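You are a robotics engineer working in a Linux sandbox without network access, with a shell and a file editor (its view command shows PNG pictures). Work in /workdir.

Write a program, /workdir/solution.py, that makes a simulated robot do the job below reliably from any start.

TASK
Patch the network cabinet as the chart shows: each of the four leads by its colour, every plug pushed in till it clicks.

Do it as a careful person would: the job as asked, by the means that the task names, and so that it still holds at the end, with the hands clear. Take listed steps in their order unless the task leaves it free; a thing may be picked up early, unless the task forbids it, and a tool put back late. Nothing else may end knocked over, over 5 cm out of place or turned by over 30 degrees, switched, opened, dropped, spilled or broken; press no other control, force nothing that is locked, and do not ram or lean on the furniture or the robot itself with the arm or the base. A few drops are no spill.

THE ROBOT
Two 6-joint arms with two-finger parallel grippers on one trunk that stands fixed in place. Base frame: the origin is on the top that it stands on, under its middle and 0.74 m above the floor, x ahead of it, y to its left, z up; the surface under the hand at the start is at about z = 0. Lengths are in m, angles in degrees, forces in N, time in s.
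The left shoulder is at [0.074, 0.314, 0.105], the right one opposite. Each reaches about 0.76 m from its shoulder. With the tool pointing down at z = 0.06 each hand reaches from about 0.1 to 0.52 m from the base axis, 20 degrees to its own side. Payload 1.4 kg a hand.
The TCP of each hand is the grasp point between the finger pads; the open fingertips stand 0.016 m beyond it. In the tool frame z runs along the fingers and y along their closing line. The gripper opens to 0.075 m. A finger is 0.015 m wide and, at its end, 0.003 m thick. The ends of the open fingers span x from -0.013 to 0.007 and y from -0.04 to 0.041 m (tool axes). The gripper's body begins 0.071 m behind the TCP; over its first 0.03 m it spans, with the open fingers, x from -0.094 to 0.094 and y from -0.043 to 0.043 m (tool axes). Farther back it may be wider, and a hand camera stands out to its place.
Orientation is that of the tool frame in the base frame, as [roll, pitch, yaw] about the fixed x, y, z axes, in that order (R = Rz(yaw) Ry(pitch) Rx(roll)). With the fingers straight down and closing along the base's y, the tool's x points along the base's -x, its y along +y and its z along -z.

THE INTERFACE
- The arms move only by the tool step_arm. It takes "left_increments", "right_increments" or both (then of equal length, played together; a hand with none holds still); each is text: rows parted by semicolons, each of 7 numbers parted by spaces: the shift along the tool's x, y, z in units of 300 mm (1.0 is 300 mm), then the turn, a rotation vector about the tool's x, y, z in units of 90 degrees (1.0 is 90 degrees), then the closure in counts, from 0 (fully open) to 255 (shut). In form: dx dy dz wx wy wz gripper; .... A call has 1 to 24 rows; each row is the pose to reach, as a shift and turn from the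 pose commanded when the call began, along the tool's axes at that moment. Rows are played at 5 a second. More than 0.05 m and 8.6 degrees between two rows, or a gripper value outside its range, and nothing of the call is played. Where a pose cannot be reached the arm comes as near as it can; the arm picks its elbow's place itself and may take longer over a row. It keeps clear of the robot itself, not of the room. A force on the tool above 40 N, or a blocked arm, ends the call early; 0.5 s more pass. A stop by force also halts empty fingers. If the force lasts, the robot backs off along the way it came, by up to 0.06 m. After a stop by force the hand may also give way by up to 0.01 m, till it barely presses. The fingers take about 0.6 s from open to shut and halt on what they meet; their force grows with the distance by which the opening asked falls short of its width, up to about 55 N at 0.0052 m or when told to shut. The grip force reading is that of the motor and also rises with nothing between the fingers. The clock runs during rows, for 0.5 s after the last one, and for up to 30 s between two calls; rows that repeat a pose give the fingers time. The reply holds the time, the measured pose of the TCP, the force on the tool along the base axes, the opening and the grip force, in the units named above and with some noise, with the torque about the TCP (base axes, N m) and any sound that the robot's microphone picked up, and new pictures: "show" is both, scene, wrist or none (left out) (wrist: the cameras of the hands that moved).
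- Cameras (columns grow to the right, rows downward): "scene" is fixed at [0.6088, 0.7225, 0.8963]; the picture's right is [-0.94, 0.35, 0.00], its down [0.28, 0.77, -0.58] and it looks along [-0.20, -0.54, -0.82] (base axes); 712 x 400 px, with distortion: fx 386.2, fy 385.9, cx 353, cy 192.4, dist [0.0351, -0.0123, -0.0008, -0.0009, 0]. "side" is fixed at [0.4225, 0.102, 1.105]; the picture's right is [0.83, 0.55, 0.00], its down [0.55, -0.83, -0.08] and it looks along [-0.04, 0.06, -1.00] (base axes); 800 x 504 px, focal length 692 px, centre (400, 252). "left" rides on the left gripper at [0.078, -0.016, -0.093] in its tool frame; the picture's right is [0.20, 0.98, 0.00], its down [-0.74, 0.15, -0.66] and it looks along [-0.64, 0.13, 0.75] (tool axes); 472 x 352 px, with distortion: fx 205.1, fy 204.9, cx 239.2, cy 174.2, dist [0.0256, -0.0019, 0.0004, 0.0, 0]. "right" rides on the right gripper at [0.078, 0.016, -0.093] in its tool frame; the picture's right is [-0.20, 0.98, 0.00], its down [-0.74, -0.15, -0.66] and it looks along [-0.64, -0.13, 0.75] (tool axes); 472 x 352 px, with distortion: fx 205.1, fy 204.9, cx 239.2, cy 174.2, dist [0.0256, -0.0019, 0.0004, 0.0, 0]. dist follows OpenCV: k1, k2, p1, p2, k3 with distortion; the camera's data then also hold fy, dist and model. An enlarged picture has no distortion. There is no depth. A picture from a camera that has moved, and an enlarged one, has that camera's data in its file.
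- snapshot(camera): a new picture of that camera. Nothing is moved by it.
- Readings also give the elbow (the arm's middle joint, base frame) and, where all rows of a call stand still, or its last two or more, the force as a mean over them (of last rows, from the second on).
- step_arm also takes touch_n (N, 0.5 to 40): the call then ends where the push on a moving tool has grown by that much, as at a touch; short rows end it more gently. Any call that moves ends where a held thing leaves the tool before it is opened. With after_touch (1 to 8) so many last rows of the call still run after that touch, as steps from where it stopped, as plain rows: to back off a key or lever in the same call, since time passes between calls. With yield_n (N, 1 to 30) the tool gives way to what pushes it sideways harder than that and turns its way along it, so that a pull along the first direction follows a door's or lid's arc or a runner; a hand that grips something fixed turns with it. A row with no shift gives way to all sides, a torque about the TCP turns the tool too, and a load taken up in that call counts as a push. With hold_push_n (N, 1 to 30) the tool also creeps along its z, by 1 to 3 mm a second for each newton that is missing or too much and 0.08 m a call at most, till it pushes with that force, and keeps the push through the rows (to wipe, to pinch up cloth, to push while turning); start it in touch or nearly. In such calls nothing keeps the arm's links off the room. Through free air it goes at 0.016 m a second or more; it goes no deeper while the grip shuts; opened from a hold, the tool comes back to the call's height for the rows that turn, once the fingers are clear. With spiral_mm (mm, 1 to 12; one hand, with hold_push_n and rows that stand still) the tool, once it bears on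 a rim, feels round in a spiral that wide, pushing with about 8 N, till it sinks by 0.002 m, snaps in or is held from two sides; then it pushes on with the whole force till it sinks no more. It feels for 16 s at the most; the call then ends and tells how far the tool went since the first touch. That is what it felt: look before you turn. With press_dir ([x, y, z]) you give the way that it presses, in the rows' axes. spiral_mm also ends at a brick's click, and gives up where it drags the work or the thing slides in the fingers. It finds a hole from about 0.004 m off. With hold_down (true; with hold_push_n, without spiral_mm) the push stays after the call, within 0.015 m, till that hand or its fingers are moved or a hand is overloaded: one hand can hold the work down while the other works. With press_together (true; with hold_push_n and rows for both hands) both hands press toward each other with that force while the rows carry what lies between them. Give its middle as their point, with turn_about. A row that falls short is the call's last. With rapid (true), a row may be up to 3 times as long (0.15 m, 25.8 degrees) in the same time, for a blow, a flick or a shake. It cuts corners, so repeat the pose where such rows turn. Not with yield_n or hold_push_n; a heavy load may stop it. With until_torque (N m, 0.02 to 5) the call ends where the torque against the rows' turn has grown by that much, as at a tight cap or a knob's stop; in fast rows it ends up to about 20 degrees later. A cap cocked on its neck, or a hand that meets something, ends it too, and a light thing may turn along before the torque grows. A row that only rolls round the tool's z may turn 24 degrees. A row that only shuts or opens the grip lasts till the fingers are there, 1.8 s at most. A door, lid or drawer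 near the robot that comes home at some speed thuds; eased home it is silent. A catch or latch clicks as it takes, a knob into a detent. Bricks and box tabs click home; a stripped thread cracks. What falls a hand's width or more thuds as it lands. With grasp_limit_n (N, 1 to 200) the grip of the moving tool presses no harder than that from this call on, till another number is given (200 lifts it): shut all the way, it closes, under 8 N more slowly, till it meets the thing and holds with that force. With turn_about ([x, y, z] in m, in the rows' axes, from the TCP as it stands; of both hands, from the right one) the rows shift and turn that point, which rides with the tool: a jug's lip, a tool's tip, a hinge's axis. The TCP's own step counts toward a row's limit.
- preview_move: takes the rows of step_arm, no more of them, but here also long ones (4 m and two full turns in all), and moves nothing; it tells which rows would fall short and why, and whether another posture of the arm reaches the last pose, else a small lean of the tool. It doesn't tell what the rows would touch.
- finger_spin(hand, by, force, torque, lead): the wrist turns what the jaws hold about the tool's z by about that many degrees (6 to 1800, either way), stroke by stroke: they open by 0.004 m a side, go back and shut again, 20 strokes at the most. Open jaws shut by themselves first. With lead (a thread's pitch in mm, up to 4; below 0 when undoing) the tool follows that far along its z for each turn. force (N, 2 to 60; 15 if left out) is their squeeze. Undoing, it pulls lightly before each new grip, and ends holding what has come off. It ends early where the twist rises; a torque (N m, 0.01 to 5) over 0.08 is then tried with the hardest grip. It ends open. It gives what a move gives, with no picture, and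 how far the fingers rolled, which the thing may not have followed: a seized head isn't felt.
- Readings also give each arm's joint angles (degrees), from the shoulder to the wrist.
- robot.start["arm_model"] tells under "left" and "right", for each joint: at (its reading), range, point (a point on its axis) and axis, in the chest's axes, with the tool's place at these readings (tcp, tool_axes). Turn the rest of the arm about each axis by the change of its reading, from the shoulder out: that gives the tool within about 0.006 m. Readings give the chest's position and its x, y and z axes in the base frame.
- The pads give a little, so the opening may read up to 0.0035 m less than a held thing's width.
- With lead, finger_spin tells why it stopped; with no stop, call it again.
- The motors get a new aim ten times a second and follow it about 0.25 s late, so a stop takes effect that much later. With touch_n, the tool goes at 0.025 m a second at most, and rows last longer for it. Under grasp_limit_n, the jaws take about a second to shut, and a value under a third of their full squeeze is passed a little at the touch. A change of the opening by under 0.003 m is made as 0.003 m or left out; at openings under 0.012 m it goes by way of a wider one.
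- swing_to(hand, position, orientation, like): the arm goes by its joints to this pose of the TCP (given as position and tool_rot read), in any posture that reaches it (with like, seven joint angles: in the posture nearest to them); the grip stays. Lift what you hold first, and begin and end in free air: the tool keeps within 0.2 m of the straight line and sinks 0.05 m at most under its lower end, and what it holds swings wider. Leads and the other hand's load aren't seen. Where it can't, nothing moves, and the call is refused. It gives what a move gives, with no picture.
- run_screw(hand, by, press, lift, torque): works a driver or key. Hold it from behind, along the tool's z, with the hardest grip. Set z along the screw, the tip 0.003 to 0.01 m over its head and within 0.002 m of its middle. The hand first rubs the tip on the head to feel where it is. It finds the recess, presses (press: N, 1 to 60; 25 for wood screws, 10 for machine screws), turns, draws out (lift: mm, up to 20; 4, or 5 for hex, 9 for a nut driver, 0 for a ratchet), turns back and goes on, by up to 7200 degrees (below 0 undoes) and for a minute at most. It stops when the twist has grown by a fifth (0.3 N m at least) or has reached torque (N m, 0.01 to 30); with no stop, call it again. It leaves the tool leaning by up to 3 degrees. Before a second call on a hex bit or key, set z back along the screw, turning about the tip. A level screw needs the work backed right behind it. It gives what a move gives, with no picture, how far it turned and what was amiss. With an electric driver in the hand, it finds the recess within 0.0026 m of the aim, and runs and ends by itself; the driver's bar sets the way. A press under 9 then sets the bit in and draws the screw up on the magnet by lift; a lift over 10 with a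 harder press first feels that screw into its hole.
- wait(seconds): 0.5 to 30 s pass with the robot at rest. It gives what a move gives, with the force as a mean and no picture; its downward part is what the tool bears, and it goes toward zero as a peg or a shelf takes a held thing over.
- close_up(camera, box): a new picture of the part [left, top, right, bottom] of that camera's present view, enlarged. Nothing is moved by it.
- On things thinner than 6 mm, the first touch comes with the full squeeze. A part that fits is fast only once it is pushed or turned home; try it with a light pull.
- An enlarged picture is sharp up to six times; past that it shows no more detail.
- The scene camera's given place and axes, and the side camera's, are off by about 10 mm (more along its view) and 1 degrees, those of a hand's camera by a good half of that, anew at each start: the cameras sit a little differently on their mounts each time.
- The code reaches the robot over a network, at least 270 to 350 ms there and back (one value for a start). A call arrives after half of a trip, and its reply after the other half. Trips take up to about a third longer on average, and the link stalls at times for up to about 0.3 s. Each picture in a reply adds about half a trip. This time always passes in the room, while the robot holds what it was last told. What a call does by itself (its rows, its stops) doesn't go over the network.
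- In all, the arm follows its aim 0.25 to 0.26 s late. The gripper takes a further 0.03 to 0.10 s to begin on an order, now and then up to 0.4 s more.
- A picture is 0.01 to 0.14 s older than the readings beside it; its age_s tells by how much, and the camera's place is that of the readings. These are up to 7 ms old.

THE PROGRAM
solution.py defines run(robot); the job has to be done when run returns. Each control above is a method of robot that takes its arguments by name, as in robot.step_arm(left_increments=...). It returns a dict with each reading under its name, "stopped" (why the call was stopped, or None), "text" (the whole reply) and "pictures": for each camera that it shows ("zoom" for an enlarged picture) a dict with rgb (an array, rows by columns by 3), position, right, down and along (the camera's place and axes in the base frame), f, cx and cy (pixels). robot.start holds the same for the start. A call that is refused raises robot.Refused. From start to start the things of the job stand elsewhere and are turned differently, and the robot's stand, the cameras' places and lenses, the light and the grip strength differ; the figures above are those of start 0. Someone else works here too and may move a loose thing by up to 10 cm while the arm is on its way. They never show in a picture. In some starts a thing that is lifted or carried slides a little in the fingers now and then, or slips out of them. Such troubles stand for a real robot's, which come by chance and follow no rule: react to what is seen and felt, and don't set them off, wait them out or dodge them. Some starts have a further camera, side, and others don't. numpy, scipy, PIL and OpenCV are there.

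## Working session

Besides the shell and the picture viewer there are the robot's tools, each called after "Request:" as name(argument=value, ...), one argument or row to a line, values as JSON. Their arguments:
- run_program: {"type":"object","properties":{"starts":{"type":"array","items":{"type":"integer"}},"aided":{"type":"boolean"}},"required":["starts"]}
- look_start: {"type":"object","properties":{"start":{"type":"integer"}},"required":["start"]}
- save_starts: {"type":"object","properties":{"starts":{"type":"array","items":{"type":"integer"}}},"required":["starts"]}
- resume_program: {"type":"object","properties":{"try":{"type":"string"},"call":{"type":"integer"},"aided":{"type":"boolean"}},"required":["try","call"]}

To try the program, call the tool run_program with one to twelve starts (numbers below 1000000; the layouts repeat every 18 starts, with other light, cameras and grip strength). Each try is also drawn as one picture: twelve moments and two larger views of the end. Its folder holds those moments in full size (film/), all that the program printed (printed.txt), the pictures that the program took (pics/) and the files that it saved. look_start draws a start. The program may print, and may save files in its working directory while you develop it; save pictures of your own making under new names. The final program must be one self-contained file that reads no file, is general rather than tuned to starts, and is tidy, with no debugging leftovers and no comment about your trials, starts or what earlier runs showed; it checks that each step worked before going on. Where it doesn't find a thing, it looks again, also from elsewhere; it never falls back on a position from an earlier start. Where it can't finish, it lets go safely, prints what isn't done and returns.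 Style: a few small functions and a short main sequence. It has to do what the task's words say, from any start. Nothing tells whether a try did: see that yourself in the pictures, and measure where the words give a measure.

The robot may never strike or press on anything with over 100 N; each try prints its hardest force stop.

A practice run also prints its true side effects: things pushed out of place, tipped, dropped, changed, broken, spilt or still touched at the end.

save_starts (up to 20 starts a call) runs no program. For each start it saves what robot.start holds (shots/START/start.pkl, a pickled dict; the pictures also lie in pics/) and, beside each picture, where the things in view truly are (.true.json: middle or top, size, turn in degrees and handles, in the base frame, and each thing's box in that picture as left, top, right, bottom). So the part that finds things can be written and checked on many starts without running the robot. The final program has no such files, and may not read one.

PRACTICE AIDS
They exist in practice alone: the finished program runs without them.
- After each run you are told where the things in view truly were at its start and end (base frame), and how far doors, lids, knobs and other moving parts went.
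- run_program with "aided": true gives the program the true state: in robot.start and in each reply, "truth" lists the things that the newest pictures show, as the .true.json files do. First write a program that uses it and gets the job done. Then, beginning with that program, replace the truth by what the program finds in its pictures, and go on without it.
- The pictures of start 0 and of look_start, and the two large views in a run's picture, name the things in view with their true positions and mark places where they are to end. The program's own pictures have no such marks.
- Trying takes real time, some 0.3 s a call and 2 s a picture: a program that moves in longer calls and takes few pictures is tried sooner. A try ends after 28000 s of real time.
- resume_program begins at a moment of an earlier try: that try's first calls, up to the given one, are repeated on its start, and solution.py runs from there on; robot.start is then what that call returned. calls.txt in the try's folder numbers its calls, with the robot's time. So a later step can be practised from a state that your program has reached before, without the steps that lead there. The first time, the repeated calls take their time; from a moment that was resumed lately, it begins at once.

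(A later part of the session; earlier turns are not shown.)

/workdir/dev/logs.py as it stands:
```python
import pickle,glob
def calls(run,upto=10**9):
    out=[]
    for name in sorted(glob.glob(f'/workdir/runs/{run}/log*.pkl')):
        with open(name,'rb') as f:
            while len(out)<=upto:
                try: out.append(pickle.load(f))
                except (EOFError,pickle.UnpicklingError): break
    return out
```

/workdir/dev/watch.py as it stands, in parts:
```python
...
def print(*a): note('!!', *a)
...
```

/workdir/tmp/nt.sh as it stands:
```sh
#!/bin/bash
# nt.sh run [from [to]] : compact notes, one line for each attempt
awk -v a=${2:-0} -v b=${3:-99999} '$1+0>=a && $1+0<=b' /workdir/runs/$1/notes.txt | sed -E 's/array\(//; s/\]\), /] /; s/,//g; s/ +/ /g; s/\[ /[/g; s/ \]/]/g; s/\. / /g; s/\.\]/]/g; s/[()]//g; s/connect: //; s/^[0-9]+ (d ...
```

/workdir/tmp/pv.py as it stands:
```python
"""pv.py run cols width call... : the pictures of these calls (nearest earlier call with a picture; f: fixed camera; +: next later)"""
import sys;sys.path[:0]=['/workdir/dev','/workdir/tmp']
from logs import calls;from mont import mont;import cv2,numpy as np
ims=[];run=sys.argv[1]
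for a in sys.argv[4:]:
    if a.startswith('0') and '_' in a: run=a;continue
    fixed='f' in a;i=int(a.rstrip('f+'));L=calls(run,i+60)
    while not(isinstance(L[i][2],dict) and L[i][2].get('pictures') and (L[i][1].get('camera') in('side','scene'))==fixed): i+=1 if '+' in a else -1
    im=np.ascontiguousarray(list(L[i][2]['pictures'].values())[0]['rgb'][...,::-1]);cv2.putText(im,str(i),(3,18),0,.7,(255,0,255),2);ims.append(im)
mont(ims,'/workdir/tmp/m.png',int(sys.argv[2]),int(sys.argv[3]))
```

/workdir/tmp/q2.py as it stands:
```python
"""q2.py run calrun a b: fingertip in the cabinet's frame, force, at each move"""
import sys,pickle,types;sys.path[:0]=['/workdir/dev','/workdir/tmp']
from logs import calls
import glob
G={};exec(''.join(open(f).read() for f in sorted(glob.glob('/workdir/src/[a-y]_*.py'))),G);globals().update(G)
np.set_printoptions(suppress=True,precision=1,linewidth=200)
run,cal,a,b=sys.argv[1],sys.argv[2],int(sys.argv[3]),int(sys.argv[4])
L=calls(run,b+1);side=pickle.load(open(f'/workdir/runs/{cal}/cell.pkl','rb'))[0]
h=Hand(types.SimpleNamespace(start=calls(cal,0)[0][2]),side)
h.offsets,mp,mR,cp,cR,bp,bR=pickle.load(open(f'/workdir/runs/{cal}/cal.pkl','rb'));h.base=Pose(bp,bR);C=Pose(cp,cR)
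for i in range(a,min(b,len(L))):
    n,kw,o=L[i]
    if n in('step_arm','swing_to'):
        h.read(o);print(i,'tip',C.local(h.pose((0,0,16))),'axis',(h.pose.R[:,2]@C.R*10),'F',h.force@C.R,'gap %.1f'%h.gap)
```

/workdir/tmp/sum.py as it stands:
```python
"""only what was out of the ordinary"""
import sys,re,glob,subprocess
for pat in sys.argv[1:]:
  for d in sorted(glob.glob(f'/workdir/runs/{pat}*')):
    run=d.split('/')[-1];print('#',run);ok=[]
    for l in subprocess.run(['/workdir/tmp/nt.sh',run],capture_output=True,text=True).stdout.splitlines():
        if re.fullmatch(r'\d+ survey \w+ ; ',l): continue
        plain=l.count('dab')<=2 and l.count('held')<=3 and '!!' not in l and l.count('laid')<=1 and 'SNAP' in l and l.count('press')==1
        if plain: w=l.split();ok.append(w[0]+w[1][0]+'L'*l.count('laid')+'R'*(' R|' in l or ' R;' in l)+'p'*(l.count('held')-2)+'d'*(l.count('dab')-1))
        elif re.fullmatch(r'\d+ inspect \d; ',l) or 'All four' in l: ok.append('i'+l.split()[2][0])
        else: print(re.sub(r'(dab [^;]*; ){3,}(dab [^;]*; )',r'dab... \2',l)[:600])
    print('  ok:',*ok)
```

Request:
run_program(
  starts=[156,157,158,159,160,161,164,165,167,171,172,173],
  aided=true,
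)

```text
start 156: the program ran to its end; ended at 755 s after 643 calls; force stops 0; side effects: none; picture: runs/068_start156/film.png
truly, at the start (base frame, m): yellow lead middle [0.356, 0.122, 0.003]; yellow plug middle [0.278, 0.046, 0.006], turned -37.0 degrees; yellow plug middle [0.313, 0.02, 0.006], turned -37.0 degrees; green lead middle [0.226, 0.023, 0.003]; green plug middle [0.142, -0.034, 0.006], turned -61.0 degrees; green plug middle [0.164, -0.072, 0.006], turned -61.0 degrees; red lead middle [0.599, -0.215, 0.003]; red plug middle [0.556, -0.317, 0.006], turned -9.0 degrees; red plug middle [0.599, -0.324, 0.006], turned -9.0 degrees; black lead middle [0.627, -0.359, 0.003]; black plug middle [0.533, -0.414, 0.006], turned -45.0 degrees; black plug middle [0.564, -0.445, 0.006], turned -45.0 degrees; patch chart middle [0.572, 0.086, 0.133], turned -58.0 degrees; network cabinet middle [0.386, -0.184, 0.021], turned -48.0 degrees
truly, at the end (base frame, m): yellow lead middle [0.322, -0.092, 0.157]; yellow plug middle [0.297, -0.143, 0.056], turned -48.0 degrees; yellow plug middle [0.346, -0.071, 0.055], turned -48.0 degrees; green lead middle [0.323, -0.161, 0.068]; green plug middle [0.334, -0.185, 0.055], turned -48.0 degrees; green plug middle [0.406, -0.139, 0.055], turned -47.0 degrees; red lead middle [0.426, -0.205, 0.141]; red plug middle [0.437, -0.173, 0.055], turned -49.0 degrees; red plug middle [0.37, -0.226, 0.056], turned -48.0 degrees; black lead middle [0.461, -0.244, 0.154]; black plug middle [0.487, -0.229, 0.057], turned -48.0 degrees; black plug middle [0.414, -0.273, 0.057], turned 41.0 degrees; network cabinet middle [0.387, -0.184, 0.021], turned -48.0 degrees

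start 157: the program ran to its end; ended at 1316 s after 1180 calls; force stops 0; side effects: none; picture: runs/068_start157/film.png
truly, at the start (base frame, m): yellow lead middle [0.411, 0.289, 0.005]; yellow plug middle [0.32, 0.359, 0.006], turned -116.0 degrees; yellow plug middle [0.307, 0.312, 0.006], turned -121.0 degrees; green lead middle [0.404, 0.336, 0.003]; green plug middle [0.403, 0.444, 0.006], turned -164.0 degrees; green plug middle [0.36, 0.438, 0.006], turned -170.0 degrees; red lead middle [0.123, -0.012, 0.003]; red plug middle [0.085, 0.091, 0.006], turned -148.0 degrees; red plug middle [0.048, 0.068, 0.006], turned -148.0 degrees; black lead middle [0.194, -0.198, 0.003]; black plug middle [0.122, -0.117, 0.006], turned -127.0 degrees; black plug middle [0.096, -0.152, 0.006], turned -127.0 degrees; network cabinet middle [0.308, 0.108, 0.021], turned -135.0 degrees; patch chart middle [0.577, 0.011, 0.133], turned -136.0 degrees
truly, at the end (base frame, m): yellow lead middle [0.374, 0.159, 0.073]; yellow plug middle [0.343, 0.2, 0.055], turned 44.0 degrees; yellow plug middle [0.419, 0.156, 0.055], turned -136.0 degrees; green lead middle [0.384, 0.114, 0.076]; green plug middle [0.305, 0.162, 0.055], turned -135.0 degrees; green plug middle [0.354, 0.091, 0.055], turned -133.0 degrees; red lead middle [0.284, 0.065, 0.153]; red plug middle [0.322, 0.059, 0.055], turned -135.0 degrees; red plug middle [0.265, 0.122, 0.055], turned -135.0 degrees; black lead middle [0.25, 0.026, 0.154]; black plug middle [0.269, 0.006, 0.057], turned -134.0 degrees; black plug middle [0.22, 0.076, 0.057], turned -45.0 degrees; network cabinet middle [0.308, 0.108, 0.021], turned -135.0 degrees; patch chart middle [0.577, 0.011, 0.133],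 turned -136.0 degrees

start 158: the program ran to its end; ended at 812 s after 724 calls; force stops 0; side effects: none; picture: runs/068_start158/film.png
truly, at the start (base frame, m): yellow lead middle [0.233, 0.081, 0.003]; yellow plug middle [0.127, 0.048, 0.006], turned -61.0 degrees; yellow plug middle [0.149, 0.01, 0.006], turned -61.0 degrees; green lead middle [0.216, 0.271, 0.003]; green plug middle [0.132, 0.199, 0.006], turned -38.0 degrees; green plug middle [0.167, 0.172, 0.006], turned -38.0 degrees; red lead middle [0.524, -0.25, 0.003]; red plug middle [0.47, -0.345, 0.006], turned -18.0 degrees; red plug middle [0.512, -0.359, 0.006], turned -18.0 degrees; black lead middle [0.521, -0.344, 0.006]; black plug middle [0.426, -0.399, 0.006], turned -37.0 degrees; black plug middle [0.461, -0.426, 0.006], turned -37.0 degrees; network cabinet middle [0.349, -0.112, 0.021], turned -71.0 degrees; patch chart middle [0.642, 0.043, 0.133], turned -53.0 degrees
truly, at the end (base frame, m): yellow lead middle [0.325, -0.008, 0.158]; yellow plug middle [0.282, -0.04, 0.055], turned -71.0 degrees; yellow plug middle [0.355, 0.008, 0.055], turned -71.0 degrees; green lead middle [0.343, -0.077, 0.16]; green plug middle [0.3, -0.092, 0.055], turned -70.0 degrees; green plug middle [0.385, -0.079, 0.055], turned -70.0 degrees; red lead middle [0.327, -0.107, 0.131]; red plug middle [0.318, -0.144, 0.055], turned -71.0 degrees; red plug middle [0.4, -0.122, 0.055], turned -70.0 degrees; black lead middle [0.391, -0.183, 0.148]; black plug middle [0.424, -0.192, 0.057], turned -70.0 degrees; black plug middle [0.341, -0.205, 0.057], turned 19.0 degrees; network cabinet middle [0.349, -0.112, 0.021], turned -71.0 degrees

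start 159: the program ran to its end; ended at 813 s after 685 calls; force stops 0; side effects: none; picture: runs/068_start159/film.png
truly, at the start (base frame, m): yellow lead middle [0.257, -0.14, 0.003]; yellow plug middle [0.148, -0.149, 0.006], turned -69.0 degrees; yellow plug middle [0.164, -0.19, 0.006], turned -69.0 degrees; green lead middle [0.379, -0.117, 0.003]; green plug middle [0.293, -0.048, 0.006], turned -117.0 degrees; green plug middle [0.273, -0.087, 0.006], turned -117.0 degrees; red lead middle [0.198, -0.541, 0.003]; red plug middle [0.088, -0.523, 0.006], turned -84.0 degrees; red plug middle [0.093, -0.567, 0.006], turned -84.0 degrees; black lead middle [0.41, -0.767, 0.003]; black plug middle [0.342, -0.682, 0.006], turned -130.0 degrees; black plug middle [0.314, -0.716, 0.006], turned -130.0 degrees; network cabinet middle [0.324, -0.369, 0.021], turned -94.0 degrees; patch chart middle [0.595, -0.314, 0.133], turned -86.0 degrees
truly, at the end (base frame, m): yellow lead middle [0.351, -0.314, 0.126]; yellow plug middle [0.29, -0.277, 0.055], turned 87.0 degrees; yellow plug middle [0.376, -0.261, 0.055], turned -95.0 degrees; green lead middle [0.291, -0.374, 0.108]; green plug middle [0.37, -0.353, 0.055], turned -95.0 degrees; green plug middle [0.286, -0.332, 0.055], turned -92.0 degrees; red lead middle [0.344, -0.428, 0.104]; red plug middle [0.367, -0.398, 0.055], turned -94.0 degrees; red plug middle [0.283, -0.387, 0.055], turned -94.0 degrees; black lead middle [0.336, -0.468, 0.154]; black plug middle [0.362, -0.472, 0.057], turned -94.0 degrees; black plug middle [0.28, -0.452, 0.057], turned -5.0 degrees; network cabinet middle [0.324, -0.369, 0.021], turned -94.0 degrees; patch chart middle [0.595, -0.314,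 0.133], turned -86.0 degrees

start 160: the program ran to its end; ended at 867 s after 691 calls; force stops 0; side effects: none; picture: runs/068_start160/film.png
truly, at the start (base frame, m): yellow lead middle [0.186, 0.061, 0.003]; yellow plug middle [0.113, -0.021, 0.006], turned -30.0 degrees; yellow plug middle [0.151, -0.044, 0.006], turned -30.0 degrees; green lead middle [0.301, 0.169, 0.003]; green plug middle [0.194, 0.145, 0.006], turned -66.0 degrees; green plug middle [0.211, 0.105, 0.006], turned -66.0 degrees; red lead middle [0.595, -0.279, 0.004]; red plug middle [0.527, -0.367, 0.006], turned -28.0 degrees; red plug middle [0.567, -0.384, 0.006], turned -26.0 degrees; black lead middle [0.511, -0.325, 0.003]; black plug middle [0.414, -0.377, 0.006], turned -51.0 degrees; black plug middle [0.443, -0.41, 0.006], turned -51.0 degrees; network cabinet middle [0.422, -0.121, 0.021], turned -56.0 degrees; patch chart middle [0.623, 0.073, 0.133], turned -42.0 degrees
truly, at the end (base frame, m): yellow lead middle [0.369, -0.059, 0.151]; yellow plug middle [0.339, -0.07, 0.055], turned 124.0 degrees; yellow plug middle [0.397, -0.004, 0.055], turned -56.0 degrees; green lead middle [0.379, -0.124, 0.122]; green plug middle [0.448, -0.079, 0.055], turned -57.0 degrees; green plug middle [0.37, -0.114, 0.056], turned -54.0 degrees; red lead middle [0.403, -0.114, 0.13]; red plug middle [0.401, -0.16, 0.055], turned -57.0 degrees; red plug middle [0.474, -0.117, 0.055], turned -54.0 degrees; black lead middle [0.49, -0.193, 0.153]; black plug middle [0.516, -0.178, 0.056], turned -56.0 degrees; black plug middle [0.437, -0.214, 0.056], turned 34.0 degrees; network cabinet middle [0.422, -0.121, 0.021], turned -56.0 degrees

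start 161: the program ran to its end; ended at 1174 s after 1115 calls; force stops 1, the hardest at 43 N; side effects: none; picture: runs/068_start161/film.png
truly, at the start (base frame, m): yellow lead middle [0.26, -0.042, 0.003]; yellow plug middle [0.157, -0.001, 0.006], turned -100.0 degrees; yellow plug middle [0.149, -0.044, 0.006], turned -100.0 degrees; green lead middle [0.238, 0.151, 0.003]; green plug middle [0.135, 0.112, 0.006], turned -58.0 degrees; green plug middle [0.158, 0.075, 0.006], turned -58.0 degrees; red lead middle [0.268, -0.538, 0.008]; red plug middle [0.171, -0.49, 0.006], turned -105.0 degrees; red plug middle [0.159, -0.532, 0.006], turned -105.0 degrees; black lead middle [0.356, -0.538, 0.003]; black plug middle [0.251, -0.565, 0.006], turned -64.0 degrees; black plug middle [0.27, -0.605, 0.006], turned -64.0 degrees; network cabinet middle [0.255, -0.273, 0.021], turned -87.0 degrees; patch chart middle [0.55, -0.153, 0.133], turned -86.0 degrees
truly, at the end (base frame, m): yellow lead middle [0.266, -0.119, 0.128]; yellow plug middle [0.21, -0.184, 0.055], turned -87.0 degrees; yellow plug middle [0.293, -0.158, 0.055], turned -86.0 degrees; green lead middle [0.244, -0.256, 0.151]; green plug middle [0.213, -0.24, 0.055], turned 95.0 degrees; green plug middle [0.299, -0.25, 0.055], turned -89.0 degrees; red lead middle [0.28, -0.347, 0.074]; red plug middle [0.302, -0.296, 0.055], turned -86.0 degrees; red plug middle [0.217, -0.295, 0.055], turned -89.0 degrees; black lead middle [0.276, -0.363, 0.153]; black plug middle [0.306, -0.37, 0.057], turned -86.0 degrees; black plug middle [0.221, -0.359, 0.058], turned 33.0 degrees; network cabinet middle [0.255, -0.273, 0.021], turned -87.0 degrees; patch chart middle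 [0.55, -0.153, 0.133], turned -86.0 degrees

start 164: the program ran to its end; ended at 2077 s after 1821 calls; force stops 1, the hardest at 44 N; side effects: none; picture: runs/068_start164/film.png
truly, at the start (base frame, m): yellow lead middle [0.659, 0.252, 0.003]; yellow plug middle [0.589, 0.337, 0.006], turned -129.0 degrees; yellow plug middle [0.561, 0.303, 0.006], turned -129.0 degrees; green lead middle [0.554, 0.399, 0.003]; green plug middle [0.48, 0.479, 0.006], turned -130.0 degrees; green plug middle [0.452, 0.445, 0.006], turned -130.0 degrees; red lead middle [0.291, -0.029, 0.003]; red plug middle [0.206, 0.041, 0.006], turned -118.0 degrees; red plug middle [0.185, 0.002, 0.006], turned -118.0 degrees; black lead middle [0.188, -0.117, 0.003]; black plug middle [0.123, -0.03, 0.006], turned -132.0 degrees; black plug middle [0.094, -0.063, 0.006], turned -132.0 degrees; network cabinet middle [0.403, 0.156, 0.021], turned -119.0 degrees; patch chart middle [0.648, -0.027, 0.133], turned -145.0 degrees
truly, at the end (base frame, m): yellow lead middle [0.212, 0.091, 0.048]; yellow plug middle [0.146, -0.007, 0.011], turned -17.0 degrees; yellow plug middle [0.268, 0.187, 0.058], turned 156.0 degrees; green lead middle [0.359, 0.087, 0.065]; green plug middle [0.305, 0.08, 0.065], turned 157.0 degrees; green plug middle [0.352, 0.152, 0.059], turned -23.0 degrees; red lead middle [0.32, -0.057, 0.003]; red plug middle [0.304, 0.036, 0.006], turned -112.0 degrees; red plug middle [0.194, -0.004, 0.006], turned -122.0 degrees; black lead middle [0.188, -0.111, 0.003]; black plug middle [0.114, -0.031, 0.006], turned -122.0 degrees; black plug middle [0.094, -0.063, 0.006], turned -132.0 degrees; network cabinet middle [0.353, 0.101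, 0.028], turned -23.0 degrees

start 165: the program ran to its end; ended at 878 s after 792 calls; force stops 0; side effects: none; picture: runs/068_start165/film.png
truly, at the start (base frame, m): yellow lead middle [0.514, 0.333, 0.014]; yellow plug middle [0.475, 0.434, 0.006], turned -149.0 degrees; yellow plug middle [0.437, 0.412, 0.006], turned -149.0 degrees; green lead middle [0.59, 0.28, 0.003]; green plug middle [0.573, 0.389, 0.006], turned -160.0 degrees; green plug middle [0.532, 0.374, 0.006], turned -160.0 degrees; red lead middle [0.245, -0.013, 0.003]; red plug middle [0.165, 0.062, 0.006], turned -122.0 degrees; red plug middle [0.142, 0.025, 0.006], turned -122.0 degrees; black lead middle [0.234, -0.196, 0.003]; black plug middle [0.207, -0.091, 0.006], turned -154.0 degrees; black plug middle [0.167, -0.11, 0.006], turned -154.0 degrees; network cabinet middle [0.4, 0.191, 0.021], turned -135.0 degrees; patch chart middle [0.699, 0.007, 0.133], turned -141.0 degrees
truly, at the end (base frame, m): yellow lead middle [0.522, 0.293, 0.117]; yellow plug middle [0.436, 0.283, 0.055], turned -136.0 degrees; yellow plug middle [0.511, 0.239, 0.055], turned -133.0 degrees; green lead middle [0.474, 0.217, 0.073]; green plug middle [0.446, 0.173, 0.055], turned -133.0 degrees; green plug middle [0.396, 0.244, 0.055], turned 45.0 degrees; red lead middle [0.369, 0.137, 0.098]; red plug middle [0.414, 0.141, 0.055], turned -135.0 degrees; red plug middle [0.358, 0.205, 0.055], turned -134.0 degrees; black lead middle [0.342, 0.112, 0.154]; black plug middle [0.362, 0.088, 0.057], turned -133.0 degrees; black plug middle [0.312, 0.159, 0.056], turned -44.0 degrees; network cabinet middle [0.4, 0.191, 0.021], turned -135.0 degrees

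start 167: the program ran to its end; ended at 819 s after 692 calls; force stops 0; side effects: none; picture: runs/068_start167/film.png
truly, at the start (base frame, m): yellow lead middle [0.208, -0.05, 0.003]; yellow plug middle [0.129, -0.127, 0.006], turned -34.0 degrees; yellow plug middle [0.165, -0.152, 0.006], turned -34.0 degrees; green lead middle [0.163, 0.137, 0.003]; green plug middle [0.126, 0.033, 0.006], turned -8.0 degrees; green plug middle [0.17, 0.026, 0.006], turned -8.0 degrees; red lead middle [0.68, -0.257, 0.003]; red plug middle [0.589, -0.312, 0.006], turned -54.0 degrees; red plug middle [0.615, -0.348, 0.006], turned -54.0 degrees; black lead middle [0.532, -0.394, 0.003]; black plug middle [0.425, -0.424, 0.006], turned -45.0 degrees; black plug middle [0.456, -0.455, 0.006], turned -45.0 degrees; network cabinet middle [0.44, -0.16, 0.021], turned -61.0 degrees; patch chart middle [0.684, -0.021, 0.133], turned -46.0 degrees
truly, at the end (base frame, m): yellow lead middle [0.393, -0.095, 0.151]; yellow plug middle [0.362, -0.101, 0.055], turned 119.0 degrees; yellow plug middle [0.425, -0.04, 0.055], turned -62.0 degrees; green lead middle [0.445, -0.111, 0.132]; green plug middle [0.388, -0.148, 0.055], turned -61.0 degrees; green plug middle [0.47, -0.121, 0.056], turned -61.0 degrees; red lead middle [0.507, -0.191, 0.121]; red plug middle [0.491, -0.16, 0.055], turned -61.0 degrees; red plug middle [0.415, -0.197, 0.055], turned -62.0 degrees; black lead middle [0.538, -0.275, 0.086]; black plug middle [0.527, -0.226, 0.056], turned -62.0 degrees; black plug middle [0.447, -0.253, 0.057], turned -61.0 degrees; network cabinet middle [0.44, -0.16, 0.021], turned -61.0 degrees

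start 171: the program ran to its end; ended at 940 s after 781 calls; force stops 0; side effects: none; picture: runs/068_start171/film.png
truly, at the start (base frame, m): yellow lead middle [0.235, -0.052, 0.003]; yellow plug middle [0.15, -0.113, 0.006], turned -54.0 degrees; yellow plug middle [0.176, -0.148, 0.006], turned -54.0 degrees; green lead middle [0.253, 0.15, 0.003]; green plug middle [0.153, 0.103, 0.006], turned -53.0 degrees; green plug middle [0.179, 0.067, 0.006], turned -54.0 degrees; red lead middle [0.44, -0.3, 0.003]; red plug middle [0.338, -0.342, 0.006], turned -57.0 degrees; red plug middle [0.362, -0.378, 0.006], turned -57.0 degrees; black lead middle [0.57, -0.347, 0.003]; black plug middle [0.477, -0.402, 0.006], turned -48.0 degrees; black plug middle [0.506, -0.435, 0.006], turned -48.0 degrees; network cabinet middle [0.425, -0.099, 0.021], turned -70.0 degrees; patch chart middle [0.616, 0.088, 0.133], turned -43.0 degrees
truly, at the end (base frame, m): yellow lead middle [0.384, 0.037, 0.141]; yellow plug middle [0.357, -0.029, 0.055], turned -70.0 degrees; yellow plug middle [0.428, 0.021, 0.055], turned -69.0 degrees; green lead middle [0.444, -0.014, 0.098]; green plug middle [0.376, -0.08, 0.055], turned -69.0 degrees; green plug middle [0.461, -0.066, 0.055], turned -69.0 degrees; red lead middle [0.482, -0.119, 0.07]; red plug middle [0.395, -0.132, 0.055], turned 110.0 degrees; red plug middle [0.476, -0.108, 0.055], turned -70.0 degrees; black lead middle [0.476, -0.179, 0.154]; black plug middle [0.502, -0.177, 0.057], turned -69.0 degrees; black plug middle [0.418, -0.193, 0.057], turned 20.0 degrees; network cabinet middle [0.425, -0.099, 0.021], turned -70.0 degrees

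start 172: the program ran to its end; ended at 869 s after 689 calls; force stops 0; side effects: none; picture: runs/068_start172/film.png
truly, at the start (base frame, m): yellow lead middle [0.139, -0.046, 0.003]; yellow plug middle [0.059, -0.124, 0.006], turned -31.0 degrees; yellow plug middle [0.096, -0.147, 0.006], turned -31.0 degrees; green lead middle [0.213, 0.129, 0.003]; green plug middle [0.127, 0.06, 0.006], turned -40.0 degrees; green plug middle [0.16, 0.032, 0.006], turned -40.0 degrees; red lead middle [0.653, -0.224, 0.003]; red plug middle [0.564, -0.275, 0.006], turned -57.0 degrees; red plug middle [0.588, -0.312, 0.006], turned -57.0 degrees; black lead middle [0.62, -0.41, 0.003]; black plug middle [0.519, -0.45, 0.006], turned -57.0 degrees; black plug middle [0.543, -0.487, 0.006], turned -57.0 degrees; network cabinet middle [0.374, -0.15, 0.021], turned -70.0 degrees; patch chart middle [0.629, 0.029, 0.133], turned -46.0 degrees
truly, at the end (base frame, m): yellow lead middle [0.344, -0.013, 0.143]; yellow plug middle [0.306, -0.079, 0.055], turned -70.0 degrees; yellow plug middle [0.379, -0.03, 0.055], turned -68.0 degrees; green lead middle [0.38, -0.093, 0.151]; green plug middle [0.325, -0.13, 0.055], turned -70.0 degrees; green plug middle [0.41, -0.116, 0.055], turned -70.0 degrees; red lead middle [0.401, -0.131, 0.13]; red plug middle [0.426, -0.159, 0.056], turned -68.0 degrees; red plug middle [0.344, -0.182, 0.055], turned 109.0 degrees; black lead middle [0.421, -0.237, 0.154]; black plug middle [0.451, -0.228, 0.058], turned -70.0 degrees; black plug middle [0.366, -0.244, 0.056], turned 20.0 degrees; network cabinet middle [0.375, -0.15, 0.021], turned -70.0 degrees

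start 173: the program ran to its end; ended at 984 s after 872 calls; force stops 0; side effects: none; picture: runs/068_start173/film.png
truly, at the start (base frame, m): yellow lead middle [0.304, 0.115, 0.003]; yellow plug middle [0.203, 0.071, 0.006], turned -55.0 degrees; yellow plug middle [0.228, 0.035, 0.006], turned -55.0 degrees; green lead middle [0.095, 0.014, 0.003]; green plug middle [0.055, -0.089, 0.006], turned -10.0 degrees; green plug middle [0.098, -0.097, 0.006], turned -10.0 degrees; red lead middle [0.546, -0.332, 0.003]; red plug middle [0.464, -0.406, 0.006], turned -36.0 degrees; red plug middle [0.5, -0.432, 0.006], turned -36.0 degrees; black lead middle [0.561, -0.443, 0.003]; black plug middle [0.466, -0.495, 0.006], turned -50.0 degrees; black plug middle [0.494, -0.529, 0.006], turned -50.0 degrees; network cabinet middle [0.329, -0.189, 0.021], turned -54.0 degrees; patch chart middle [0.596, 0.0, 0.133], turned -50.0 degrees
truly, at the end (base frame, m): yellow lead middle [0.313, -0.149, 0.114]; yellow plug middle [0.244, -0.139, 0.055], turned 127.0 degrees; yellow plug middle [0.3, -0.072, 0.055], turned -55.0 degrees; green lead middle [0.293, -0.202, 0.098]; green plug middle [0.276, -0.183, 0.055], turned -54.0 degrees; green plug middle [0.354, -0.146, 0.055], turned -53.0 degrees; red lead middle [0.406, -0.211, 0.098]; red plug middle [0.38, -0.183, 0.055], turned -54.0 degrees; red plug middle [0.309, -0.228, 0.055], turned -55.0 degrees; black lead middle [0.399, -0.251, 0.153]; black plug middle [0.424, -0.243, 0.057], turned -54.0 degrees; black plug middle [0.347, -0.28, 0.057], turned 35.0 degrees; network cabinet middle [0.329, -0.189, 0.021], turned -54.0 degrees; patch chart middle [0.596, 0.0, 0.133], turned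 -50.0 degrees
```

```bash
cd /workdir; cut -c1-140 runs/068_start164/notes.txt | grep -v "dab\|pivot" | head -90; python3 tmp/sum.py 068 | cut -c1-330 | grep -v 164
```

```text
53 survey left 
53 green BEDROOM
70  grasp [-280  -93    5] az -11 cost 0 | true (array([-277,  -97,    6]), 90, -11)
85   held [4.3 0.1 9.3] 90  | -0+90 err [-4.  3.  1.]
96   held [-5.3 -0.2 16.8] 19  | -4+22 err [-2.  2. -0.]
109   mouth [-1.9  1.1 -1.4] lean 19
126   press [ -0.  -2. -12.] SNAP
128 green 1
147  grasp [-167   49   14] az -33 cost 43 180 0 0 0 0 | true (array([-167,   43,   13]), 74, -55)
181  grasp [-171   48    8] az -35 cost 39 180 0 0 8 28 | true (array([-171,   43,    8]), 86, -125)
208  laid [-220.    0.    0.]
223  grasp [-219   11    7] az -30 cost 0 | true (array([-213,    2,   10]), 87, -34)
238   held [2.4 0.3 8.2] 83 R | -0+87 err [-6.  8. -2.]
248   held [-6.3 -0.4 13.6] 17 R | -4+21 err [-1.  2.  0.]
260   mouth [-0.7 -0.2 -0.6] lean 17
276   press [  0.   1. -13.] SNAP
278 red WALL PAD
318   SHIFTED
318 !! connect: no free plug lay so that it could be taken
322 !! let_go: the arm would meet the robot itself
327 inspect 2 MOVED [155.6 -80.8   0. ]
327 red WALL PAD
367   SHIFTED
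367 !! connect: no free plug lay so that it could be taken
376 inspect 2 MOVED [155.6 -80.8   0. ]
376 red WALL PAD
416   SHIFTED
416 !! connect: no free plug lay so that it could be taken
425 inspect 2 MOVED [155.6 -80.8   0. ]
425 red WALL PAD
466   SHIFTED
466 !! connect: no free plug lay so that it could be taken
475 inspect 2 MOVED [155.6 -80.8   0. ]
475 red WALL PAD
487 !! connect: the arm would meet the robot itself
491 !! let_go: the arm would meet the robot itself
496 inspect 2 MOVED [155.6 -80.8   0. ]
496 red WALL PAD
537   SHIFTED
537 !! connect: no free plug lay so that it could be taken
546 inspect 2 MOVED [155.6 -80.8   0. ]
546 red 2
586   SHIFTED
586 !! connect: no free plug lay so that it could be taken
595 inspect 2 MOVED [155.6 -80.8   0. ]
595 red 2
635   SHIFTED
635 !! connect: no free plug lay so that it could be taken
644 inspect 2 MOVED [155.6 -80.8   0. ]
644 red 2
684   SHIFTED
684 !! connect: no free plug lay so that it could be taken
693 inspect 2 MOVED [155.6 -80.8   0. ]
693 red 2
733   SHIFTED
733 !! connect: no free plug lay so that it could be taken
742 inspect 2 MOVED [155.6 -80.8   0. ]
742 red 2
782   SHIFTED
782 !! connect: no free plug lay so that it could be taken
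791 inspect 2 MOVED [155.6 -80.8   0. ]
791 red 2
831   SHIFTED
831 !! connect: no free plug lay so that it could be taken
840 inspect 2 MOVED [155.6 -80.8   0. ]
840 yellow LINE IN
936  grasp [-12 419   6] az -88 cost 14 0 6 -8 -6 28 | true (array([-217,   75,    6]), 90, -23)
952   held [10.4 -0.6  6.4] 99  | 6+90 err [198. 345.   4.]
965   held [-6.3  2.5 -4.6] 12  | -14+90 err [ 75. -11.  95.]
965 !! connect: the plug has slid too far between the fingers
1032  laid [ -20. -150.    0.]
1037 inspect 2 MOVED [155.6 -80.8   0. ]
1037 yellow LINE IN
1059  grasp [-11 103  25] az -153 cost 50 152 0 0 8 28 | true (array([ 57, -46,  25]), 58, -87)
1086  laid [  20. -150.    0.]
1113  grasp [  17 -131    9] az 173 cost 0 | true (array([ 264, -157,    6]), 89, 118)
1130 !! connect: the fingers have caught something heavier than a lead
1139 inspect 2 MOVED [155.6 -80.8   0. ]
1139 yellow LINE IN
1155  grasp [ -19 -134    6] az -121 cost 0 | true (array([ 268, -157,    6]), 90, 123)
1170   held [ 3.4 -0.2  8.1] 91  | -0+90 err [-288.   22.    2.]
1181   held [-9.7 -0.7  6.7] 26  | -14+43 err [-200.  166.    2.]
1191   mouth [-0.8 -1.6  3.8] lean 26
1205   press [ -0.  -1. -11.] SNAP
1207 yellow UPLINK
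1224  grasp [  13 -126   13] az 34 cost 25 -28 6 -8 -6 28 | true (array([  63, -164,   59]), 6, -117)
1240   held [ 7.2 -0.  15.6] 53 R | 6+6 err [-55.  30. -27.]
1250   held [-10.1  -0.   -7.2] 19 R | -15+57 err [-93.   3.   7.]
1250 !! connect: the plug has slid too far between the fingers
1266  laid [ -40. -150.    0.]
# 068_start156
  ok: 51g 123g 197r 277r 348y 427y 494b 568b i8
# 068_start157
328 red 2; 341 grasp [166 36 14] az 28 cost 43 0 0 0 0 0; 414 !! the plug is gone or cannot be reached; 
423 red 2; 438 grasp [169 37 10] az 34 cost 44 180 -10 0 8 28; 574 laid [169 37 10]; 587 !! the plug is gone or cannot be reached; 
599 red 2; 673 !! the fingers have missed the plug; 
  ok: 53g 125gL 242r i3 i3 i3 682rL 804yLR 932yRd 1017b 1091b i8
# 068_start158
585 black POWER; 598 grasp [226 68 10] az 57; 625 !! the plug does not sit well in the fingers; 640 laid [240 -0 0]; 
  ok: 57g 133g 200r 276rRd 353y 426yRd 505b i7 647b i8
# 068_start159
  ok: 55g 124gR 190r 262r 377y 452yR 529b 609b i8
# 068_start160
  ok: 57g 130gR 204rd 290rRd 367y 439yRd 517bd 602bd i8
# 068_start161
341 red 2; 354 grasp [188 8 10] az 36; 391 !! the plug is not flat between the fingers; 406 laid [220 -0 0]; 
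414 red 2; 435 grasp [171 25 10] az -35; 477 !! the plug is not flat between the fingers; 491 laid [220 -0 0]; 
499 red 2; 512 grasp [171 30 10] az -39; 539 held 95|0+92; 560 pivot 110 0 36 -14; 568 held 20|-14+38; 571 tilt 16; mouth [1.5 0.2 2.6] lean 4; dab [0.3 -0 -3.7]; press [0 1 -12] ; 636 held 23|6+20; 636 !! the plug has slid too far between the fingers; 651 laid [220 -0 0]; 
  ok: 55g 130gLR 247r i3 i3 i3 659r 767y 837yR 910b 1007b i8
278 red WALL PAD; 318 SHIFTED; 318 !! no free plug lay so that it could be taken; 322 !! let_go: the arm would meet the robot itself; 
327 inspect 2 MOVED [155.6 -80.8 0]; 
327 red WALL PAD; 367 SHIFTED; 367 !! no free plug lay so that it could be taken; 
376 inspect 2 MOVED [155.6 -80.8 0]; 
376 red WALL PAD; 416 SHIFTED; 416 !! no free plug lay so that it could be taken; 
425 inspect 2 MOVED [155.6 -80.8 0]; 
425 red WALL PAD; 466 SHIFTED; 466 !! no free plug lay so that it could be taken; 
475 inspect 2 MOVED [155.6 -80.8 0]; 
475 red WALL PAD; 487 !! the arm would meet the robot itself; 491 !! let_go: the arm would meet the robot itself; 
496 inspect 2 MOVED [155.6 -80.8 0]; 
496 red WALL PAD; 537 SHIFTED; 537 !! no free plug lay so that it could be taken; 
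546 inspect 2 MOVED [155.6 -80.8 0]; 
546 red 2; 586 SHIFTED; 586 !! no free plug lay so that it could be taken; 
595 inspect 2 MOVED [155.6 -80.8 0]; 
595 red 2; 635 SHIFTED; 635 !! no free plug lay so that it could be taken; 
644 inspect 2 MOVED [155.6 -80.8 0]; 
644 red 2; 684 SHIFTED; 684 !! no free plug lay so that it could be taken; 
693 inspect 2 MOVED [155.6 -80.8 0]; 
693 red 2; 733 SHIFTED; 733 !! no free plug lay so that it could be taken; 
742 inspect 2 MOVED [155.6 -80.8 0]; 
742 red 2; 782 SHIFTED; 782 !! no free plug lay so that it could be taken; 
791 inspect 2 MOVED [155.6 -80.8 0]; 
791 red 2; 831 SHIFTED; 831 !! no free plug lay so that it could be taken; 
840 inspect 2 MOVED [155.6 -80.8 0]; 
840 yellow LINE IN; 936 grasp [-12 419 6] az -88 cost 14 0 6 -8 -6 28; 952 held 99|6+90; 954 pivot -90 0 43 -14; 965 held 12|-14+90; 965 !! the plug has slid too far between the fingers; 1032 laid [-20 -150 0]; 
1037 inspect 2 MOVED [155.6 -80.8 0]; 
1037 yellow LINE IN; 1059 grasp [-11 103 25] az -153 cost 50 152 0 0 8 28; 1086 laid [20 -150 0]; 1113 grasp [17 -131 9] az 173; 1130 !! the fingers have caught something heavier than a lead; 
1139 inspect 2 MOVED [155.6 -80.8 0]; 
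1207 yellow UPLINK; 1224 grasp [13 -126 13] az 34 cost 25 -28 6 -8 -6 28; 1240 held 53 R|6+6; 1241 pivot 90 0 50 -14; 1250 held 19 R|-15+57; 1250 !! the plug has slid too far between the fingers; 1266 laid [-40 -150 0]; 
1271 inspect 3 MOVED [155.6 -80.8 0]; 
1271 yellow UPLINK; 1284 grasp [-17 -125 11] az -108; 1298 held 85 R|-0+5; 1300 pivot -70 0 43 -14; 1309 held 21 R|-13+6; 1309 !! the plug has slid too far between the fingers; 1323 laid [-40 -150 0]; 
1328 inspect 1 MOVED [155.6 -80.8 0]; 
1328 yellow UPLINK; 1341 grasp [-35 -136 7] az -68 cost 5 -14 0 0 -6 28; 1357 held 83 R|0+5; 1359 pivot -70 0 50 -14; 1368 held 64 R|-13+5; 1369 pivot -70 0 50 -14; 1381 held 11 R|-14+5; 1381 !! the plug has slid too far between the fingers; 1511 laid [60 -180 0]; 
1519 inspect 1 MOVED [155.6 -80.8 0]; 
1519 yellow UPLINK; 1533 grasp [73 -136 14] az -57 cost 5 -14 0 0 -6 28; 1549 held 73 R|-0+5; 1550 pivot 90 0 50 -14; 1559 held 19 R|-13+37; mouth [4.8 -1.2 6.5] lean 25; dab... dab [-2.9 -0.4 2]; 1622 held 20 R|20+5; mouth [5 0.1 8.9] lean 19; dab... dab [8.3 -0.4 -4.7]; press [-45 -14 -24] ; 1770 held 40 R|41+4; 1772 pivot 90 
1818 inspect 0 MOVED [155.6 -80.8 0]; 
1818 yellow UPLINK; 1818 CRASH File "solution.py" line 1633 in attempted;  step*arguments;  ~~~~^^^^^^^^^^^^;  File "solution.py" line 1768 in connect;  notecolour name; W['n'] = W.get'n' 0 + 1; assert W['n'] < W.get'cap' 15;  ^^^^^^^^^^^^^^^^^^^^^^^^^; AssertionError; ; 
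  ok: 53g 128gLR 1139y
# 068_start165
133 green 1; 158 grasp [-211 -29 5] az -35 cost 43 0 0 0 8 21; 186 laid [-200 -90 0]; 205 grasp [-198 -80 10] az -15; 220 held 94 R|0+94; 221 pivot -90 0 50 8; 230 held 24 R|8+16; mouth [-2.9 -1.4 -2.5] lean 24; dab... dab [0.6 1.2 -7.6]; press [1 1 -12] SNAP; 
  ok: 49gd 282r 360rL 480y 553yR 624b 711bd i8
# 068_start167
  ok: 57g 129g 203r 276r 349y 429yR 497b 594b i8
# 068_start171
57 green BEDROOM; 74 grasp [-243 -172 5] az 16; 90 held 91|-0+90; 91 pivot -90 0 50 8; 100 held 28|8+20; mouth [-1.8 1.6 -2.8] lean 29; dab... dab [-0.6 -2.5 -6.3]; press [-0 -2 -11] SNAP; 
  ok: 163g 234r 308rL 460y 552yRd 628b 709b i8
# 068_start172
  ok: 57g 129gp 204r 282rRd 354y 444yRd 528b 607bd i8
# 068_start173
384 red 2; 397 grasp [202 48 11] az 51; 413 !! the plug is not flat between the fingers; 428 laid [200 0 0]; 
  ok: 57g 134gL 304rd i3 433r 572y 642yR 716b 793b i8
```

View /workdir/runs/068_start164/film.png

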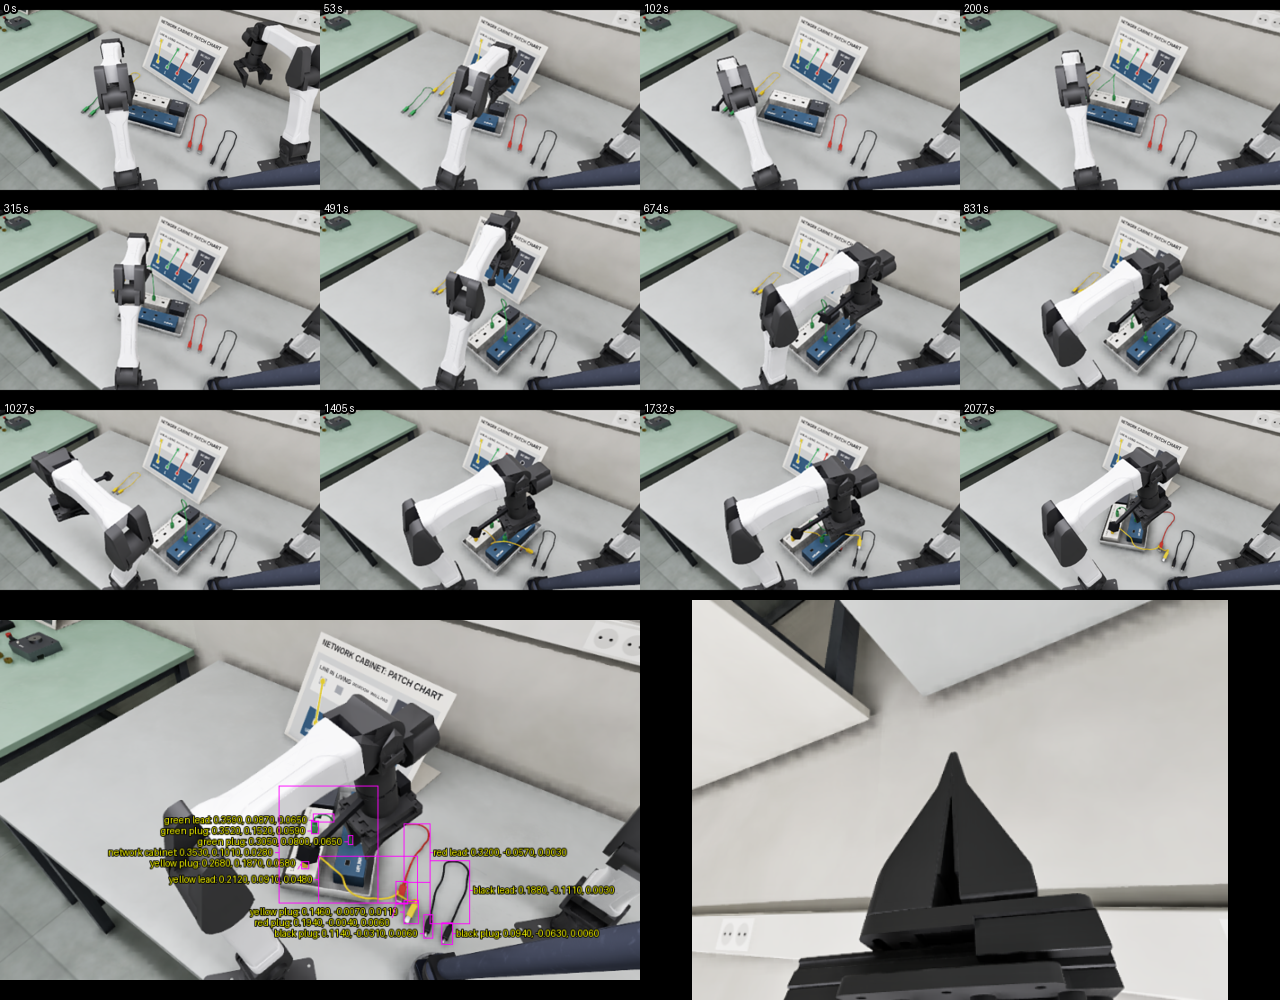

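```bash
cd /workdir; python3 tmp/q2.py 068_start164 068_start164 268 300; python3 tmp/pv.py 068_start164 3 520 248 260 279+ 284+ 289+ 293+; python3 - <<'E'
import sys;sys.path[:0]=['/workdir/dev']
from logs import calls
L=calls('068_start164',290)
for i in range(276,284): print(i,L[i][0],L[i][2].get('heard'),L[i][2].get('stopped'),[ (t['centre'],t['yaw']) for t in L[i][2].get('truth') or [] if t['name']=='network cabinet'])
E
```

```text
268 tip [-40.4 -39.9  60. ] axis [ 2.9 -0.  -9.6] F [-1.9  1.8  3.9] gap 11.1
269 tip [-40.3 -39.9  58. ] axis [ 2.9  0.  -9.6] F [-0.6  2.   4.8] gap 11.1
270 tip [-40.2 -39.7  56.4] axis [ 2.9  0.  -9.6] F [-0.1  1.4  6.5] gap 11.1
271 tip [-40.7 -40.1  55.3] axis [ 2.9  0.  -9.6] F [-0.6  2.3  7.6] gap 11.1
272 tip [-40.3 -39.9  55.1] axis [ 2.9  0.  -9.6] F [-0.2 -0.8  7.6] gap 11.1
273 tip [-40.5 -39.7  54.1] axis [ 2.9  0.  -9.6] F [ 0.6 -0.6  9. ] gap 11.1
275 tip [-39.6 -39.7  50.2] axis [ 2.9  0.1 -9.6] F [-1.8  1.  17.4] gap 11.1
276 tip [-39.9 -40.4  51.7] axis [ 2.9  0.1 -9.6] F [ 1.5 -1.5 -0.8] gap 11.1
277 tip [-40.3 -40.   51.9] axis [ 2.9  0.1 -9.6] F [ 1.   0.7 -0.3] gap 28.1
278 tip [-51.1 -40.2  85.5] axis [ 2.9  0.1 -9.6] F [ 1.1 -2.6 -2. ] gap 28.1
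281 tip [ 144.1 -180.8  222.1] axis [ 1.5  2.  -9.7] F [-1.2 -1.3 -3.8] gap 28.1
285 tip [ 197.5 -108.3  220.2] axis [ 1.5  2.  -9.7] F [-3.2 -2.6 -3. ] gap 28.1
289 tip [ 145.2 -179.6  220.2] axis [ 1.5  2.1 -9.7] F [0.5 1.4 1.7] gap 28.1
293 tip [ 195.7 -232.6  220. ] axis [ 2.1  1.5 -9.7] F [1.2 0.7 1.5] gap 28.1
297 tip [258.3 -23.3 221.2] axis [ 2.5  3.4 -9.1] F [1.2 1.9 1.6] gap 28.1
276 step_arm None None [([0.403, 0.156, 0.021], -119.0)]
277 step_arm None None [([0.403, 0.156, 0.021], -119.0)]
278 step_arm None None [([0.403, 0.156, 0.021], -119.0)]
279 preview_move None None [([0.403, 0.156, 0.021], -119.0)]
280 preview_move None None [([0.403, 0.156, 0.021], -119.0)]
281 step_arm None None [([0.251, 0.057, 0.03], -55.0)]
282 snapshot None None [([0.251, 0.057, 0.03], -55.0)]
283 preview_move None None [([0.251, 0.057, 0.03], -55.0)]
```

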